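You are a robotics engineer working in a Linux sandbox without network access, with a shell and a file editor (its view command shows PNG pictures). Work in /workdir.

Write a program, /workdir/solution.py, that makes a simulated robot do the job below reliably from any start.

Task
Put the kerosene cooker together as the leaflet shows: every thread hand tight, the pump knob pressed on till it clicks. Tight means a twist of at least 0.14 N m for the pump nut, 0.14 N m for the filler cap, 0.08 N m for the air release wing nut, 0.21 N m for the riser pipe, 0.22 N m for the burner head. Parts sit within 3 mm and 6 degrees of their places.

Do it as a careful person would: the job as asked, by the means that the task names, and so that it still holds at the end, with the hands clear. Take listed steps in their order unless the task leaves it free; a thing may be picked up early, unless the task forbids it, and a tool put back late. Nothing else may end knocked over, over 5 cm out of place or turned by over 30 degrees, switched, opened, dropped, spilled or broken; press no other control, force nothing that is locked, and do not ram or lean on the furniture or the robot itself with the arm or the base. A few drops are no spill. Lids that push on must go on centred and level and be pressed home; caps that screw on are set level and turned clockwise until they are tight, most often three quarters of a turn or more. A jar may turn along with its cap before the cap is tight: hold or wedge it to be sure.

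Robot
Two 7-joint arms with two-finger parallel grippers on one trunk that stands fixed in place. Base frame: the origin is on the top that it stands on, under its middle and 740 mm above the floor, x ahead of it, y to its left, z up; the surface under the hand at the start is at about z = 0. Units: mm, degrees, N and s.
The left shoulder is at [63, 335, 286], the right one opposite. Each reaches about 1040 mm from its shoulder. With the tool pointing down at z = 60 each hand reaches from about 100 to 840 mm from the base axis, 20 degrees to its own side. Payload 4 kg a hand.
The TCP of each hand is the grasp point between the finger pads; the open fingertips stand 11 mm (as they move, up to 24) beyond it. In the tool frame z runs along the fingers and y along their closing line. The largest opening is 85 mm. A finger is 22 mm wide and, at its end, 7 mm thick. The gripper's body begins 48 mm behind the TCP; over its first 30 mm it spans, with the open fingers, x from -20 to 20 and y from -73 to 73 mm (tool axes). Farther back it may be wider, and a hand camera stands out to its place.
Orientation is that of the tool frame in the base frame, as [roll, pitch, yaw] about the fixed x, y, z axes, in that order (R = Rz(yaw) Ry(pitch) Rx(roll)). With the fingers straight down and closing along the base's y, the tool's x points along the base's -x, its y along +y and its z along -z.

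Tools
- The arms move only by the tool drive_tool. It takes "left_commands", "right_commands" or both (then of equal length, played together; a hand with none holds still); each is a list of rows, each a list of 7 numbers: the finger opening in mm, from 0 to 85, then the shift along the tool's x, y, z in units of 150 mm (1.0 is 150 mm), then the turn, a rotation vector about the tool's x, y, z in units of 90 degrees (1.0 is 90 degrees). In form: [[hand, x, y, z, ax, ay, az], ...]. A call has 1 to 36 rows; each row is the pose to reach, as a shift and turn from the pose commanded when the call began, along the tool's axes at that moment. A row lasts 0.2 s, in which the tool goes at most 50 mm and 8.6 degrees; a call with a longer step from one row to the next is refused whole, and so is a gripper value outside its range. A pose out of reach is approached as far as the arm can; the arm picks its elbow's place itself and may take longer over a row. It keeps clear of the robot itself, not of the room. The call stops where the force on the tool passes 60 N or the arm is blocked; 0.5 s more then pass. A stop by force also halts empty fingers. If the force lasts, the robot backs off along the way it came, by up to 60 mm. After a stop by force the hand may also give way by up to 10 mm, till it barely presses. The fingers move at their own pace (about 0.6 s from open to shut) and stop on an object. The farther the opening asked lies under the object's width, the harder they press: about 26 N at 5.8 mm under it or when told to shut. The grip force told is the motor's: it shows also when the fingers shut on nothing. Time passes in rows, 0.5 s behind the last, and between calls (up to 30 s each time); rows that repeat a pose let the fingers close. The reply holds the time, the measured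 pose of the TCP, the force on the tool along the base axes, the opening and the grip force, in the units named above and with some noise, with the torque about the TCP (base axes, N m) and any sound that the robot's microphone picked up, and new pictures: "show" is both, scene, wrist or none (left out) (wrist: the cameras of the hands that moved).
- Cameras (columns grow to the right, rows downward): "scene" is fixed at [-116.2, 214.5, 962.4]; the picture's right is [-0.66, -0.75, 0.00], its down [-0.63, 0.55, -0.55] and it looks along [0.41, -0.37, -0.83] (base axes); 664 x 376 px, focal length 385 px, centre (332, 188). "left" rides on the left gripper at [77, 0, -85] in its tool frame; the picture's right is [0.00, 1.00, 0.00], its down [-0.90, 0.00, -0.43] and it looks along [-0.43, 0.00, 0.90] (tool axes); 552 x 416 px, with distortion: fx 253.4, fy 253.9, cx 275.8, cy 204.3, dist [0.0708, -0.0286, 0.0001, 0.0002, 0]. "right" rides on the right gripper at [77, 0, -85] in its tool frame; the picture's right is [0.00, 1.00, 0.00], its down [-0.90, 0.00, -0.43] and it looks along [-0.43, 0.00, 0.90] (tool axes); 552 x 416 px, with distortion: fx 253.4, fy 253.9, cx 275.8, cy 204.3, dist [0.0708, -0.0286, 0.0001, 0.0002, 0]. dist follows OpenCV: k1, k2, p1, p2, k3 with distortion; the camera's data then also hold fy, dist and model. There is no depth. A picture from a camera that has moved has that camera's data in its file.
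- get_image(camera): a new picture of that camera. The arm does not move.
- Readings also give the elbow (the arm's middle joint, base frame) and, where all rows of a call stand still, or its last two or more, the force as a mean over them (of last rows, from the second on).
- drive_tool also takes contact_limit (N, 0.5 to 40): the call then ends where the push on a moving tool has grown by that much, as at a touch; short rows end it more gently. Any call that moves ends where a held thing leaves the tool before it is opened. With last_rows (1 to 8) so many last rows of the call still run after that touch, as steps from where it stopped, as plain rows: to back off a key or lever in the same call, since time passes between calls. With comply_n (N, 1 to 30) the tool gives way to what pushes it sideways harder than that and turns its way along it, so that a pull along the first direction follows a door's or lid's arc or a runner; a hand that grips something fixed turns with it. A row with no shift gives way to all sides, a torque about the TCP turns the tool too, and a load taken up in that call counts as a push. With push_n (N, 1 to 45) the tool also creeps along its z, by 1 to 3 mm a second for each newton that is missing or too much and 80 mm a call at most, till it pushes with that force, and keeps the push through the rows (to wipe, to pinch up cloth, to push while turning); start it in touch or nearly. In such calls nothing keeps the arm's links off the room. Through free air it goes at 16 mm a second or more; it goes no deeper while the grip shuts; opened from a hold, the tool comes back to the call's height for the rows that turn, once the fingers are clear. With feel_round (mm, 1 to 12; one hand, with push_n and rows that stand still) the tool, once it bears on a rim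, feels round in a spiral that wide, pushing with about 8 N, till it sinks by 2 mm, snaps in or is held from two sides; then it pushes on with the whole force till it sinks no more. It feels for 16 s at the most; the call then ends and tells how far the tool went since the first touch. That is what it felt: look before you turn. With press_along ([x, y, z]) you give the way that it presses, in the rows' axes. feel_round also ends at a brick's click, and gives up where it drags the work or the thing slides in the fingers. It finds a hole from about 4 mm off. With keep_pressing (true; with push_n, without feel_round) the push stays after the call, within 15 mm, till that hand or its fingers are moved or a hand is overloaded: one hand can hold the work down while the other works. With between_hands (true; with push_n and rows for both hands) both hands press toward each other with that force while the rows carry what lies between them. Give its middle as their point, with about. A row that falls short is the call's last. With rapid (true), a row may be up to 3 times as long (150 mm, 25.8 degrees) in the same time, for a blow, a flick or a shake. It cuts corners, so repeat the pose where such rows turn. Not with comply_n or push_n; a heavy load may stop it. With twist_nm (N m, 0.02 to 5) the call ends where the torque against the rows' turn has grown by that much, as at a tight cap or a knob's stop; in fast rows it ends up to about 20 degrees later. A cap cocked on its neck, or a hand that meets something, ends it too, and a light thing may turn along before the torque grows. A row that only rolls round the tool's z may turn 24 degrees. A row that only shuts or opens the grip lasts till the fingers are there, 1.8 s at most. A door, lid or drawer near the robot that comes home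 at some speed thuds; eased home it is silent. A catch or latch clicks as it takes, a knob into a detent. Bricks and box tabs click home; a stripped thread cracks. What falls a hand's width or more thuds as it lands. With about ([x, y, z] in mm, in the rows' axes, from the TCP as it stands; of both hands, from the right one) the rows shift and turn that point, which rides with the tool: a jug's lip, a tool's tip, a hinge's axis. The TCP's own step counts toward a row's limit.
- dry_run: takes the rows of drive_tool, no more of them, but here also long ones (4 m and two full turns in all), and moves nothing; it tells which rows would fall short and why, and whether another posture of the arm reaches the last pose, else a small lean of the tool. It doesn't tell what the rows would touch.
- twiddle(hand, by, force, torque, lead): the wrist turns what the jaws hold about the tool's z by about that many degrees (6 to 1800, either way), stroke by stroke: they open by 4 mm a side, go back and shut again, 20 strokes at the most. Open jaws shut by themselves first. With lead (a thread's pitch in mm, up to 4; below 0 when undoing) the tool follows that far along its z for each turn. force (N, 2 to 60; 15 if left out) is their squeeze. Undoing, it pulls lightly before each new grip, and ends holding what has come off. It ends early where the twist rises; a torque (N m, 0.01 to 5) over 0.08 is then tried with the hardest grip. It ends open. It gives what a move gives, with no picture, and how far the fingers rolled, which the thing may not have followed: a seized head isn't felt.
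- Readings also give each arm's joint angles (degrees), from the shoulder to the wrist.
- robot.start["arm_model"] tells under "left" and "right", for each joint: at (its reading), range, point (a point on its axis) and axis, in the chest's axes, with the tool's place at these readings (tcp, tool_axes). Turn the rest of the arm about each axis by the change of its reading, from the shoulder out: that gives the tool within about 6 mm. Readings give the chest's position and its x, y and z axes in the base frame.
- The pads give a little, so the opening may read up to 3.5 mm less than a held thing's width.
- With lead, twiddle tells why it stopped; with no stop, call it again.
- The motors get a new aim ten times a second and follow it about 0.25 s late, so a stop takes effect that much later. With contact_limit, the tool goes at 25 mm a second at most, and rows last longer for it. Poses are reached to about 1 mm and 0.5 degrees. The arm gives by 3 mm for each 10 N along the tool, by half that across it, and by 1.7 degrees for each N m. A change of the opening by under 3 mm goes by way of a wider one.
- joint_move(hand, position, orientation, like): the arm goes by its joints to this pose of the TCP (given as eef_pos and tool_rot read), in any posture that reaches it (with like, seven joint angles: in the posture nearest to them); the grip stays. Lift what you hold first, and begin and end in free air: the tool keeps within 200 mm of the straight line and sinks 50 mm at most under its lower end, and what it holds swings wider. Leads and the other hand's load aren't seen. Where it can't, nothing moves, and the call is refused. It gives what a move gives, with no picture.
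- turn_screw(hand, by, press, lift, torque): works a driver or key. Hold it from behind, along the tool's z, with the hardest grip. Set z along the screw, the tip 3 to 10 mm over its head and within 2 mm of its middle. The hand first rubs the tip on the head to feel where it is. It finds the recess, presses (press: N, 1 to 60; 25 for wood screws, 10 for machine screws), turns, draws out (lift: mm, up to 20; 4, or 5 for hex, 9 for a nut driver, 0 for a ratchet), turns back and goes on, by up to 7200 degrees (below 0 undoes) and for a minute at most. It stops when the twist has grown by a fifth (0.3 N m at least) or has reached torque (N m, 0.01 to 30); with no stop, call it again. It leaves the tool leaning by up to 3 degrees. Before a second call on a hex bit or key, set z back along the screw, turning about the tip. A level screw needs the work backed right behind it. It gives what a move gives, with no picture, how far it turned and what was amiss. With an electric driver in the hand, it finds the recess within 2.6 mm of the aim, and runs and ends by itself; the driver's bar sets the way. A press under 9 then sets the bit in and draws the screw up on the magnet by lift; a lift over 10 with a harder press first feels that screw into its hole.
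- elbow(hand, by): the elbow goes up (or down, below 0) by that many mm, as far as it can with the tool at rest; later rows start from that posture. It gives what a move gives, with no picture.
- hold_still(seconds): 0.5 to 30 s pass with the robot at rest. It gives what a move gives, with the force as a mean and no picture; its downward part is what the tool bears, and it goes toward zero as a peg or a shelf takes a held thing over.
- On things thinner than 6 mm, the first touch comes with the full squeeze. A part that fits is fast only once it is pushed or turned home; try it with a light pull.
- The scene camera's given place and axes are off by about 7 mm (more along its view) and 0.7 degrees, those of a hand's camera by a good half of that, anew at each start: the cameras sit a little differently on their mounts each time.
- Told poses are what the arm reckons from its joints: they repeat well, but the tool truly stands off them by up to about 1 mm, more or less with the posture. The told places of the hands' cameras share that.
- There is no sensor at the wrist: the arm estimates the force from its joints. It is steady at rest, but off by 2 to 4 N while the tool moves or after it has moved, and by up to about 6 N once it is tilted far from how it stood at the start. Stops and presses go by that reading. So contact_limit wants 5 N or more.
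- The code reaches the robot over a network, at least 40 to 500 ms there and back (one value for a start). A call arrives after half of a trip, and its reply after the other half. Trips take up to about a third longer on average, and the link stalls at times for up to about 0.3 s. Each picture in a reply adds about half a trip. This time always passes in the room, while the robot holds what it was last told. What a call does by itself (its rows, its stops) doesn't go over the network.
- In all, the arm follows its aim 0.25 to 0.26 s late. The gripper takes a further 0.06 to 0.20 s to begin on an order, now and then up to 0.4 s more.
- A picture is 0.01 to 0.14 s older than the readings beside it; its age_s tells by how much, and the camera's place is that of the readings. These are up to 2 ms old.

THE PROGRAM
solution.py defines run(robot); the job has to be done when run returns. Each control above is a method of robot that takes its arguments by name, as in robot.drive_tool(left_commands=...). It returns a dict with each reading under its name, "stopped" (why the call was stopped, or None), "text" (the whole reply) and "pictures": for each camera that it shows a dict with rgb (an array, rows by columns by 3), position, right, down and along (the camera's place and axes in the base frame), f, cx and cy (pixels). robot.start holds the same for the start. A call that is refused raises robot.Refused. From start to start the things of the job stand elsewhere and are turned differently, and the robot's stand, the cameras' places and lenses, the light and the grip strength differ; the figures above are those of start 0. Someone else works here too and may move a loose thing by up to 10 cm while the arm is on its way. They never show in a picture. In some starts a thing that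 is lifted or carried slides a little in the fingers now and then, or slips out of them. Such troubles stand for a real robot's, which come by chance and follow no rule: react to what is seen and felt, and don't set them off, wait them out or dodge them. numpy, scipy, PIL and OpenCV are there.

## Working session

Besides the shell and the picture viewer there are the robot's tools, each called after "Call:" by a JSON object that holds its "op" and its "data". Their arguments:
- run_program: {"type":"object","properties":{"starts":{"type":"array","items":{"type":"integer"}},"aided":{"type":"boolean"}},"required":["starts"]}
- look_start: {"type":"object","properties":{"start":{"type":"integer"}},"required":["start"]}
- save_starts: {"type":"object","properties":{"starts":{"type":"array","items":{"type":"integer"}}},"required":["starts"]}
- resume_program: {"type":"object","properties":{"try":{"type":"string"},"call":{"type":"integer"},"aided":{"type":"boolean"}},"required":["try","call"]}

Start 0 reads:
time_s: 0.0
left_eef_pos: [543.1, -13.7, 291.0]
left_tool_rot: [180.0, 0.0, -179.9]
left_ft_force: [0.0, 0.0, 0.0]
left_wrist_torque: [0.0, 0.0, 0.0]
left_width: 85.0
left_gripper_force: 0.0
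left_joint angles: [30.5, 42.2, -12.3, 48.2, 8.2, 90.3, 140.3]
left_elbow: [305.8, 191.9, 598.0]
right_eef_pos: [440.0, -614.6, 287.1]
right_tool_rot: [180.0, 0.0, -180.0]
right_ft_force: [0.0, 0.0, 0.0]
right_wrist_torque: [0.0, 0.0, 0.0]
right_width: 85.0
right_gripper_force: 0.0
right_joint angles: [-25.6, 23.9, 17.5, 80.5, -7.2, 76.7, -136.7]
right_elbow: [213.0, -410.1, 670.1]
chest position: [0.1, -0.0, 285.9]
chest axes: [[1.0, 0.0, 0.0], [0.0, 1.0, 0.0], [0.0, 0.0, 1.0]]
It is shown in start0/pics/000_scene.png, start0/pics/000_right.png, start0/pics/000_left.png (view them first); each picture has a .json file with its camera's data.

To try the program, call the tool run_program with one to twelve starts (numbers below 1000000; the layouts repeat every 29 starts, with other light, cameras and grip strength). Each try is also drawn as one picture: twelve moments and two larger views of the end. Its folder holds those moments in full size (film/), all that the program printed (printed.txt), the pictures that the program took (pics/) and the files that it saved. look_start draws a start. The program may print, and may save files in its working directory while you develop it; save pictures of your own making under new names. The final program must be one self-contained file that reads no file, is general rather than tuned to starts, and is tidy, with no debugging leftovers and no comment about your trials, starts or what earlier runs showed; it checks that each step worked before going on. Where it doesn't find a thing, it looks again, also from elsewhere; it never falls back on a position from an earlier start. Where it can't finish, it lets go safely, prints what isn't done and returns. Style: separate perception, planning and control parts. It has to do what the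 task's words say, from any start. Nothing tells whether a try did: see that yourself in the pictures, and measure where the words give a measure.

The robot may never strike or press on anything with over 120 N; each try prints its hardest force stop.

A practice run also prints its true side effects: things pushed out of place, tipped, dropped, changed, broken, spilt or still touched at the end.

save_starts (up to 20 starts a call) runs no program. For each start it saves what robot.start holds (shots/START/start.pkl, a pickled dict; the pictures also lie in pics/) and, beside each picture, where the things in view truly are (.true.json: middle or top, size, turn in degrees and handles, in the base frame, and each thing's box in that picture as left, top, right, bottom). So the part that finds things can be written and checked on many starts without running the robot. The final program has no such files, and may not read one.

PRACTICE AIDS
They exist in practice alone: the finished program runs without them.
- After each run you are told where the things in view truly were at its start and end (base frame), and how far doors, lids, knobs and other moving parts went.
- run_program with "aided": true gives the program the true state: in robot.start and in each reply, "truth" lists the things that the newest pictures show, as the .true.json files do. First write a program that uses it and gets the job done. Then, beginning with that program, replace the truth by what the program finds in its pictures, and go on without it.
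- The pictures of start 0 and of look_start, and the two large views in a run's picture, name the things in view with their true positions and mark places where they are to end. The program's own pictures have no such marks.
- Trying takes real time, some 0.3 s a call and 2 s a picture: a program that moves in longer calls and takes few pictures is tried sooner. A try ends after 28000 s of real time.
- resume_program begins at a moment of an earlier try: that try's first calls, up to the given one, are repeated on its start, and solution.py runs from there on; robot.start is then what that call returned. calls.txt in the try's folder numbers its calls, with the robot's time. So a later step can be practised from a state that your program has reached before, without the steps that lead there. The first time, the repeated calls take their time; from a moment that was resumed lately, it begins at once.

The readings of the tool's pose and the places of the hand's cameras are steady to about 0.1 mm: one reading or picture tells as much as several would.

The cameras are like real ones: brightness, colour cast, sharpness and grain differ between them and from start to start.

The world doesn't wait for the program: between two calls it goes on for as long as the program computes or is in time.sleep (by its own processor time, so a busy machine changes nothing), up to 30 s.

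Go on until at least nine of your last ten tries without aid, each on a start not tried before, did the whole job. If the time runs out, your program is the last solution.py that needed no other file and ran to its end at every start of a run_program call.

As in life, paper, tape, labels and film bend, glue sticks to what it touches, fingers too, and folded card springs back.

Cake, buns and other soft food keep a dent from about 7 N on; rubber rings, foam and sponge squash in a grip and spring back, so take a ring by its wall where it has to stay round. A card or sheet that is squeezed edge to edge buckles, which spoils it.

```bash
cd /workdir && ls -laR . | head -50 && nproc && free -g && python3 -c "import cv2, scipy, numpy; print(cv2.__version__, scipy.__version__, numpy.__version__)"; pip list 2>/dev/null
```

```text
.:
total 16
drwxr-xr-x  4 agent agent 4096 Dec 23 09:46 .
drwxr-xr-x 22 root  root  4096 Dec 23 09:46 ..
drwxr-xr-x  2 agent agent 4096 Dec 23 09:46 pics
drwxr-xr-x  3 agent agent 4096 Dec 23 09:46 start0

./pics:
total 8
drwxr-xr-x 2 agent agent 4096 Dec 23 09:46 .
drwxr-xr-x 4 agent agent 4096 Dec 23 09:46 ..

./start0:
total 12
drwxr-xr-x 3 agent agent 4096 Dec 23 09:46 .
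drwxr-xr-x 4 agent agent 4096 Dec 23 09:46 ..
drwxr-xr-x 2 agent agent 4096 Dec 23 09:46 pics

./start0/pics:
total 968
drwxr-xr-x 2 agent agent   4096 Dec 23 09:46 .
drwxr-xr-x 3 agent agent   4096 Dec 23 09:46 ..
-rw-r--r-- 1 agent agent    269 Jan  1  1970 000_left.json
-rw-r--r-- 1 agent agent 270929 Jan  1  1970 000_left.png
-rw-r--r-- 1 agent agent    271 Jan  1  1970 000_right.json
-rw-r--r-- 1 agent agent 276473 Jan  1  1970 000_right.png
-rw-r--r-- 1 agent agent    196 Jan  1  1970 000_scene.json
-rw-r--r-- 1 agent agent 414087 Jan  1  1970 000_scene.png
2
               total        used        free      shared  buff/cache   available
Mem:               3           0           3           0           0           3
Swap:              0           0           0
4.12.0 1.16.1 2.3.5
```

View /workdir/start0/pics/000_scene.png

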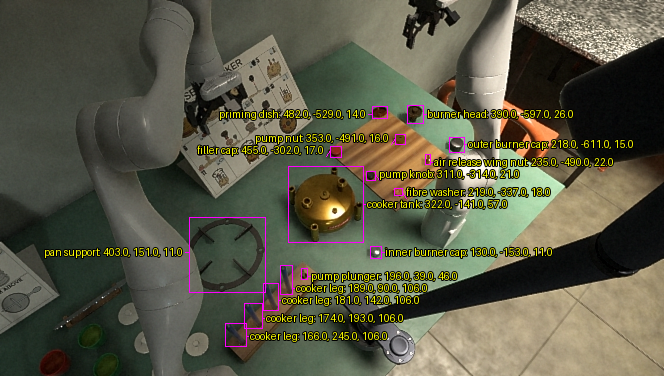

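View /workdir/start0/pics/000_right.png

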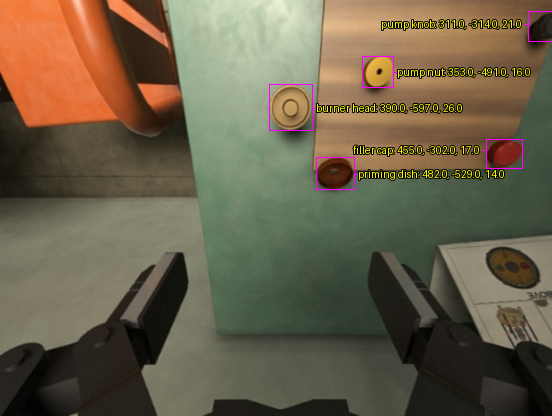

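View /workdir/start0/pics/000_left.png

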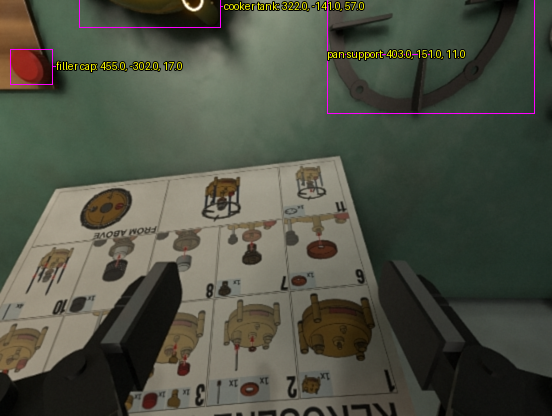

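Call:
{"op": "save_starts", "data": {"starts": [0,1,2,3,4,5,6,7,8,9,10,11,12,13,14,15,16,17,18,19]}}

```text
shots/0: start.pkl, pics/000_scene.true.json, pics/000_right.true.json, pics/000_left.true.json
shots/1: start.pkl, pics/000_scene.true.json, pics/000_right.true.json, pics/000_left.true.json
shots/2: start.pkl, pics/000_scene.true.json, pics/000_right.true.json, pics/000_left.true.json
shots/3: start.pkl, pics/000_scene.true.json, pics/000_right.true.json, pics/000_left.true.json
shots/4: start.pkl, pics/000_scene.true.json, pics/000_right.true.json, pics/000_left.true.json
shots/5: start.pkl, pics/000_scene.true.json, pics/000_right.true.json, pics/000_left.true.json
shots/6: start.pkl, pics/000_scene.true.json, pics/000_right.true.json, pics/000_left.true.json
shots/7: start.pkl, pics/000_scene.true.json, pics/000_right.true.json, pics/000_left.true.json
shots/8: start.pkl, pics/000_scene.true.json, pics/000_right.true.json, pics/000_left.true.json
shots/9: start.pkl, pics/000_scene.true.json, pics/000_right.true.json, pics/000_left.true.json
shots/10: start.pkl, pics/000_scene.true.json, pics/000_right.true.json, pics/000_left.true.json
shots/11: start.pkl, pics/000_scene.true.json, pics/000_right.true.json, pics/000_left.true.json
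shots/12: start.pkl, pics/000_scene.true.json, pics/000_right.true.json, pics/000_left.true.json
shots/13: start.pkl, pics/000_scene.true.json, pics/000_right.true.json, pics/000_left.true.json
shots/14: start.pkl, pics/000_scene.true.json, pics/000_right.true.json, pics/000_left.true.json
shots/15: start.pkl, pics/000_scene.true.json, pics/000_right.true.json, pics/000_left.true.json
shots/16: start.pkl, pics/000_scene.true.json, pics/000_right.true.json, pics/000_left.true.json
shots/17: start.pkl, pics/000_scene.true.json, pics/000_right.true.json, pics/000_left.true.json
shots/18: start.pkl, pics/000_scene.true.json, pics/000_right.true.json, pics/000_left.true.json
shots/19: start.pkl, pics/000_scene.true.json, pics/000_right.true.json, pics/000_left.true.json
```

```bash
cd /workdir && cat start0/pics/*.json; ls -R shots | head -40
```

```text
{"position": [466.0, -14.4, 375.1], "right": [-0.0012, 1.0, 0.0008], "down": [0.9025, 0.0008, 0.4306], "along": [0.4306, 0.0013, -0.9025], "f": 253.4, "cx": 275.8, "cy": 204.3, "fy": 253.9, "dist": [0.0708, -0.0286, 0.0001, 0.0002, 0], "model": "radial", "age_s": 0.04}{"position": [362.5, -613.6, 371.9], "right": [-0.0006, 1.0, 0.0005], "down": [0.9023, 0.0003, 0.4311], "along": [0.4311, 0.0007, -0.9023], "f": 253.4, "cx": 275.8, "cy": 204.3, "fy": 253.9, "dist": [0.0708, -0.0286, 0.0001, 0.0002, 0], "model": "radial", "age_s": 0.044}{"position": [-116.2, 214.5, 962.4], "right": [-0.661, -0.7504, 0.0], "down": [-0.6253, 0.5507, -0.5529], "along": [0.4149, -0.3654, -0.8333], "f": 385.4, "cx": 332.0, "cy": 188.0, "age_s": 0.038}shots:
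0
1
10
11
12
13
14
15
16
17
18
19
2
3
4
5
6
7
8
9

shots/0:
pics
start.pkl

shots/0/pics:
000_left.json
000_left.png
000_left.true.json
000_right.json
000_right.png
000_right.true.json
000_scene.json
000_scene.png
000_scene.true.json

shots/1:
pics
start.pkl
```

Call:
{"op": "save_starts", "data": {"starts": [20,21,22,23,24,25,26,27,28]}}

```text
shots/20: start.pkl, pics/000_scene.true.json, pics/000_right.true.json, pics/000_left.true.json
shots/21: start.pkl, pics/000_scene.true.json, pics/000_right.true.json, pics/000_left.true.json
shots/22: start.pkl, pics/000_scene.true.json, pics/000_right.true.json, pics/000_left.true.json
shots/23: start.pkl, pics/000_scene.true.json, pics/000_right.true.json, pics/000_left.true.json
shots/24: start.pkl, pics/000_scene.true.json, pics/000_right.true.json, pics/000_left.true.json
shots/25: start.pkl, pics/000_scene.true.json, pics/000_right.true.json, pics/000_left.true.json
shots/26: start.pkl, pics/000_scene.true.json, pics/000_right.true.json, pics/000_left.true.json
shots/27: start.pkl, pics/000_scene.true.json, pics/000_right.true.json, pics/000_left.true.json
shots/28: start.pkl, pics/000_scene.true.json, pics/000_right.true.json, pics/000_left.true.json
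```

```bash
cd /workdir && cat shots/0/pics/000_scene.true.json; echo; cat shots/0/pics/000_right.true.json; python3 -c "
import pickle
s=pickle.load(open('shots/0/start.pkl','rb'))
for k,v in s.items():
    if k=='pictures':
        for c,p in v.items(): print(c,{a:(b if a!='rgb' else b.shape) for a,b in p.items()})
    else: print(k,v)
"
```

```text
{"time_s": 0.0, "things": [{"name": "cooker tank", "centre": [322.0, -141.0, 57.0], "size": [170.0, 170.0, 113.0], "yaw": -102.0, "tilt": 0, "foot_top_z": [0.0, 113.0], "box": [288, 166, 363, 242]}, {"name": "pump plunger", "centre": [196.0, 39.0, 46.0], "size": [15.0, 15.0, 80.0], "yaw": -82.0, "tilt": 0, "foot_top_z": [6.0, 86.0], "box": [301, 268, 307, 279]}, {"name": "fibre washer", "centre": [219.0, -337.0, 18.0], "size": [25.0, 24.0, 3.0], "yaw": -90.0, "tilt": 0, "foot_top_z": [16.0, 19.0], "box": [394, 188, 402, 195]}, {"name": "priming dish", "centre": [482.0, -529.0, 14.0], "size": [52.0, 52.0, 13.0], "yaw": -163.0, "tilt": 21, "foot_top_z": [-3.0, 32.0], "box": [372, 106, 387, 118]}, {"name": "inner burner cap", "centre": [130.0, -153.0, 11.0], "size": [27.0, 27.0, 21.0], "yaw": 62.0, "tilt": 0, "foot_top_z": [0.0, 21.0], "box": [370, 246, 381, 258]}, {"name": "outer burner cap", "centre": [218.0, -611.0, 15.0], "size": [42.0, 42.0, 29.0], "yaw": 0.0, "tilt": 0, "foot_top_z": [0.0, 29.0], "box": [449, 137, 464, 152]}, {"name": "cooker leg", "centre": [166.0, 245.0, 106.0], "size": [12.0, 12.0, 199.0], "yaw": -82.0, "tilt": 0, "foot_top_z": [6.0, 205.0], "box": [225, 323, 246, 346]}, {"name": "cooker leg", "centre": [174.0, 193.0, 106.0], "size": [12.0, 12.0, 199.0], "yaw": -82.0, "tilt": 0, "foot_top_z": [6.0, 205.0], "box": [244, 303, 262, 328]}, {"name": "cooker leg", "centre": [181.0, 142.0, 106.0], "size":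 [12.0, 12.0, 199.0], "yaw": -82.0, "tilt": 0, "foot_top_z": [6.0, 205.0], "box": [263, 283, 278, 310]}, {"name": "cooker leg", "centre": [189.0, 90.0, 106.0], "size": [12.0, 12.0, 199.0], "yaw": -82.0, "tilt": 0, "foot_top_z": [6.0, 205.0], "box": [280, 265, 292, 294]}, {"name": "pan support", "centre": [403.0, 151.0, 11.0], "size": [210.0, 210.0, 22.0], "yaw": -82.0, "tilt": 0, "foot_top_z": [0.0, 22.0], "box": [189, 217, 265, 292]}, {"name": "pump nut", "centre": [353.0, -491.0, 16.0], "size": [32.0, 32.0, 15.0], "yaw": 174.0, "tilt": 0, "foot_top_z": [8.0, 23.0], "box": [395, 134, 405, 144]}, {"name": "pump knob", "centre": [311.0, -314.0, 21.0], "size": [26.0, 26.0, 25.0], "yaw": 160.0, "tilt": 0, "foot_top_z": [8.0, 33.0], "box": [366, 171, 375, 180]}, {"name": "filler cap", "centre": [455.0, -302.0, 17.0], "size": [35.0, 35.0, 17.0], "yaw": 71.0, "tilt": 0, "foot_top_z": [8.0, 25.0], "box": [330, 146, 341, 157]}, {"name": "air release wing nut", "centre": [235.0, -490.0, 22.0], "size": [26.0, 13.0, 28.0], "yaw": -37.0, "tilt": 0, "foot_top_z": [8.0, 36.0], "box": [425, 154, 430, 164]}, {"name": "burner head", "centre": [390.0, -597.0, 26.0], "size": [50.0, 50.0, 52.0], "yaw": -139.0, "tilt": 0, "foot_top_z": [0.0, 52.0], "box": [407, 105, 423, 123]}]}
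{"time_s": 0.0, "things": [{"name": "cooker tank", "centre": [322.0, -141.0, 57.0], "size": [170.0, 170.0, 113.0], "yaw": -102.0, "tilt": 0, "foot_top_z": [0.0, 113.0]}, {"name": "pump plunger", "centre": [196.0, 39.0, 46.0], "size": [15.0, 15.0, 80.0], "yaw": -82.0, "tilt": 0, "foot_top_z": [6.0, 86.0]}, {"name": "fibre washer", "centre": [219.0, -337.0, 18.0], "size": [25.0, 24.0, 3.0], "yaw": -90.0, "tilt": 0, "foot_top_z": [16.0, 19.0]}, {"name": "priming dish", "centre": [482.0, -529.0, 14.0], "size": [52.0, 52.0, 13.0], "yaw": -163.0, "tilt": 21, "foot_top_z": [-3.0, 32.0], "box": [316, 157, 354, 189]}, {"name": "inner burner cap", "centre": [130.0, -153.0, 11.0], "size": [27.0, 27.0, 21.0], "yaw": 62.0, "tilt": 0, "foot_top_z": [0.0, 21.0]}, {"name": "outer burner cap", "centre": [218.0, -611.0, 15.0], "size": [42.0, 42.0, 29.0], "yaw": 0.0, "tilt": 0, "foot_top_z": [0.0, 29.0]}, {"name": "cooker leg", "centre": [166.0, 245.0, 106.0], "size": [12.0, 12.0, 199.0], "yaw": -82.0, "tilt": 0, "foot_top_z": [6.0, 205.0]}, {"name": "cooker leg", "centre": [174.0, 193.0, 106.0], "size": [12.0, 12.0, 199.0], "yaw": -82.0, "tilt": 0, "foot_top_z": [6.0, 205.0]}, {"name": "cooker leg", "centre": [181.0, 142.0, 106.0], "size": [12.0, 12.0, 199.0], "yaw": -82.0, "tilt": 0, "foot_top_z": [6.0, 205.0]}, {"name": "cooker leg", "centre": [189.0, 90.0, 106.0], "size": [12.0, 12.0, 199.0], "yaw": -82.0, "tilt": 0, "foot_top_z": [6.0, 205.0]}, {"name": "pan support", "centre": [403.0, 151.0, 11.0], "size": [210.0, 210.0, 22.0], "yaw": -82.0, "tilt": 0, "foot_top_z": [0.0, 22.0]}, {"name": "pump nut", "centre": [353.0, -491.0, 16.0], "size": [32.0, 32.0, 15.0], "yaw": 174.0, "tilt": 0, "foot_top_z": [8.0, 23.0], "box": [362, 56, 393, 87]}, {"name": "pump knob", "centre": [311.0, -314.0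, 21.0], "size": [26.0, 26.0, 25.0], "yaw": 160.0, "tilt": 0, "foot_top_z": [8.0, 33.0], "box": [528, 11, 558, 41]}, {"name": "filler cap", "centre": [455.0, -302.0, 17.0], "size": [35.0, 35.0, 17.0], "yaw": 71.0, "tilt": 0, "foot_top_z": [8.0, 25.0], "box": [486, 139, 522, 168]}, {"name": "air release wing nut", "centre": [235.0, -490.0, 22.0], "size": [26.0, 13.0, 28.0], "yaw": -37.0, "tilt": 0, "foot_top_z": [8.0, 36.0]}, {"name": "burner head", "centre": [390.0, -597.0, 26.0], "size": [50.0, 50.0, 52.0], "yaw": -139.0, "tilt": 0, "foot_top_z": [0.0, 52.0], "box": [269, 84, 312, 130]}]}stopped None
text time_s: 0.0
left_eef_pos: [543.1, -13.7, 291.0]
left_tool_rot: [180.0, 0.0, -179.9]
left_ft_force: [0.0, 0.0, 0.0]
left_wrist_torque: [0.0, 0.0, 0.0]
left_width: 85.0
left_gripper_force: 0.0
left_joint angles: [30.5, 42.2, -12.3, 48.2, 8.2, 90.3, 140.3]
left_elbow: [305.8, 191.9, 598.0]
right_eef_pos: [440.0, -614.6, 287.1]
right_tool_rot: [180.0, 0.0, -180.0]
right_ft_force: [0.0, 0.0, 0.0]
right_wrist_torque: [0.0, 0.0, 0.0]
right_width: 85.0
right_gripper_force: 0.0
right_joint angles: [-25.6, 23.9, 17.5, 80.5, -7.2, 76.7, -136.7]
right_elbow: [213.0, -410.1, 670.1]
chest position: [0.1, -0.0, 285.9]
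chest axes: [[1.0, 0.0, 0.0], [0.0, 1.0, 0.0], [0.0, 0.0, 1.0]]
time_s 0.0
left_eef_pos [543.1, -13.7, 291.0]
left_tool_rot [180.0, 0.0, -179.9]
left_ft_force [0.0, 0.0, 0.0]
left_wrist_torque [0.0, 0.0, 0.0]
left_width 85.0
left_gripper_force 0.0
left_joint angles [30.5, 42.2, -12.3, 48.2, 8.2, 90.3, 140.3]
left_elbow [305.8, 191.9, 598.0]
right_eef_pos [440.0, -614.6, 287.1]
right_tool_rot [180.0, 0.0, -180.0]
right_ft_force [0.0, 0.0, 0.0]
right_wrist_torque [0.0, 0.0, 0.0]
right_width 85.0
right_gripper_force 0.0
right_joint angles [-25.6, 23.9, 17.5, 80.5, -7.2, 76.7, -136.7]
right_elbow [213.0, -410.1, 670.1]
chest position [0.1, -0.0, 285.9]
chest axes [[1.0, 0.0, 0.0], [0.0, 1.0, 0.0], [0.0, 0.0, 1.0]]
scene {'position': array([-116.2,  214.5,  962.4]), 'right': array([-0.661 , -0.7504,  0.    ]), 'down': array([-0.6253,  0.5507, -0.5529]), 'along': array([ 0.4149, -0.3654, -0.8333]), 'f': 385.4, 'cx': 332.0, 'cy': 188.0, 'age_s': 0.038, 'rgb': (376, 664, 3)}
right {'position': array([ 362.5, -613.6,  371.9]), 'right': array([-6.e-04,  1.e+00,  5.e-04]), 'down': array([9.023e-01, 3.000e-04, 4.311e-01]), 'along': array([ 4.311e-01,  7.000e-04, -9.023e-01]), 'f': 253.4, 'cx': 275.8, 'cy': 204.3, 'fy': 253.9, 'dist': array([ 0.0708, -0.0286,  0.0001,  0.0002,  0.    ]), 'model': 'radial', 'age_s': 0.044, 'rgb': (416, 552, 3)}
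left {'position': array([466. , -14.4, 375.1]), 'right': array([-1.2e-03,  1.0e+00,  8.0e-04]), 'down': array([9.025e-01, 8.000e-04, 4.306e-01]), 'along': array([ 0.4306,  0.0013, -0.9025]), 'f': 253.4, 'cx': 275.8, 'cy': 204.3, 'fy': 253.9, 'dist': array([ 0.0708, -0.0286,  0.0001,  0.0002,  0.    ]), 'model': 'radial', 'age_s': 0.04, 'rgb': (416, 552, 3)}
arm_model {'left': {'at': [30.48, 42.22, -12.32, 48.22, 8.23, 90.27, 140.31], 'range': [[-175.0, 175.0], [-126.0, 126.0], [-175.0, 175.0], [2.0, 145.0], [-175.0, 175.0], [-117.0, 117.0], [-175.0, 175.0]], 'point': [[60.0, 330.0, -128.3], [62.7, 334.6, 0.0], [187.8, 268.4, 155.8], [305.6, 191.8, 312.6], [462.1, 54.0, 314.3], [543.5, -13.7, 314.7], [543.3, -13.8, 147.3]], 'axis': [[0.0, 0.0, -1.0], [0.5073, 0.8618, 0.0], [0.5791, -0.3409, 0.7406], [0.6318, 0.7618, -0.1434], [0.7701, -0.6379, 0.0039], [0.6379, 0.7701, -0.0003], [-0.0008, 0.0003, -1.0]], 'slides': [False, False, False, False, False, False, False], 'tcp': [543.2, -13.7, 5.2], 'tool_axes': [[-1.0, -0.0009, 0.0008], [-0.0009, 1.0, 0.0003], [-0.0008, 0.0003, -1.0]]}, 'right': {'at': [-25.56, 23.93, 17.52, 80.47, -7.2, 76.7, -136.67], 'range': [[-175.0, 175.0], [-126.0, 126.0], [-175.0, 175.0], [2.0, 145.0], [-175.0, 175.0], [-117.0, 117.0], [-175.0, 175.0]], 'point': [[60.0, -330.0, -128.3], [57.7, -334.8, 0.0], [131.9, -377.4, 192.3], [213.1, -409.5, 383.8], [364.9, -544.0, 335.1], [440.0, -614.6, 310.7], [440.1, -614.4, 143.2]], 'axis': [[0.0, 0.0, 1.0], [0.4314, 0.9021, 0.0], [-0.3659, 0.175, -0.914], [0.6597, 0.7415, -0.1221], [-0.7079, 0.6677, 0.2302], [0.6861, 0.7275, -0.0002], [0.0002, 0.0001, 1.0]], 'slides': [False, False, False, False, False, False, False], 'tcp': [440.0, -614.5, 1.2], 'tool_axes': [[-1.0, -0.0002, 0.0002], [-0.0002, 1.0, -0.0001],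 [-0.0002, -0.0001, -1.0]]}}
```

```bash
cd /workdir && mkdir -p tmp && python3 -c "
import cv2, numpy as np
im=cv2.imread('shots/0/pics/000_scene.png')
cv2.imwrite('tmp/a.png',cv2.resize(im,None,fx=2.5,fy=2.5,interpolation=cv2.INTER_CUBIC))
ims=[cv2.imread(f'shots/{i}/pics/000_scene.png') for i in range(1,13)]
cv2.imwrite('tmp/b.png',np.vstack([np.hstack(ims[i*3:i*3+3]) for i in range(4)]))
ims=[cv2.imread(f'shots/{i}/pics/000_scene.png') for i in range(13,29)]
cv2.imwrite('tmp/c.png',np.vstack([np.hstack(ims[i*3:i*3+3]) for i in range(5)]))
"
```

```text
(no output)
```

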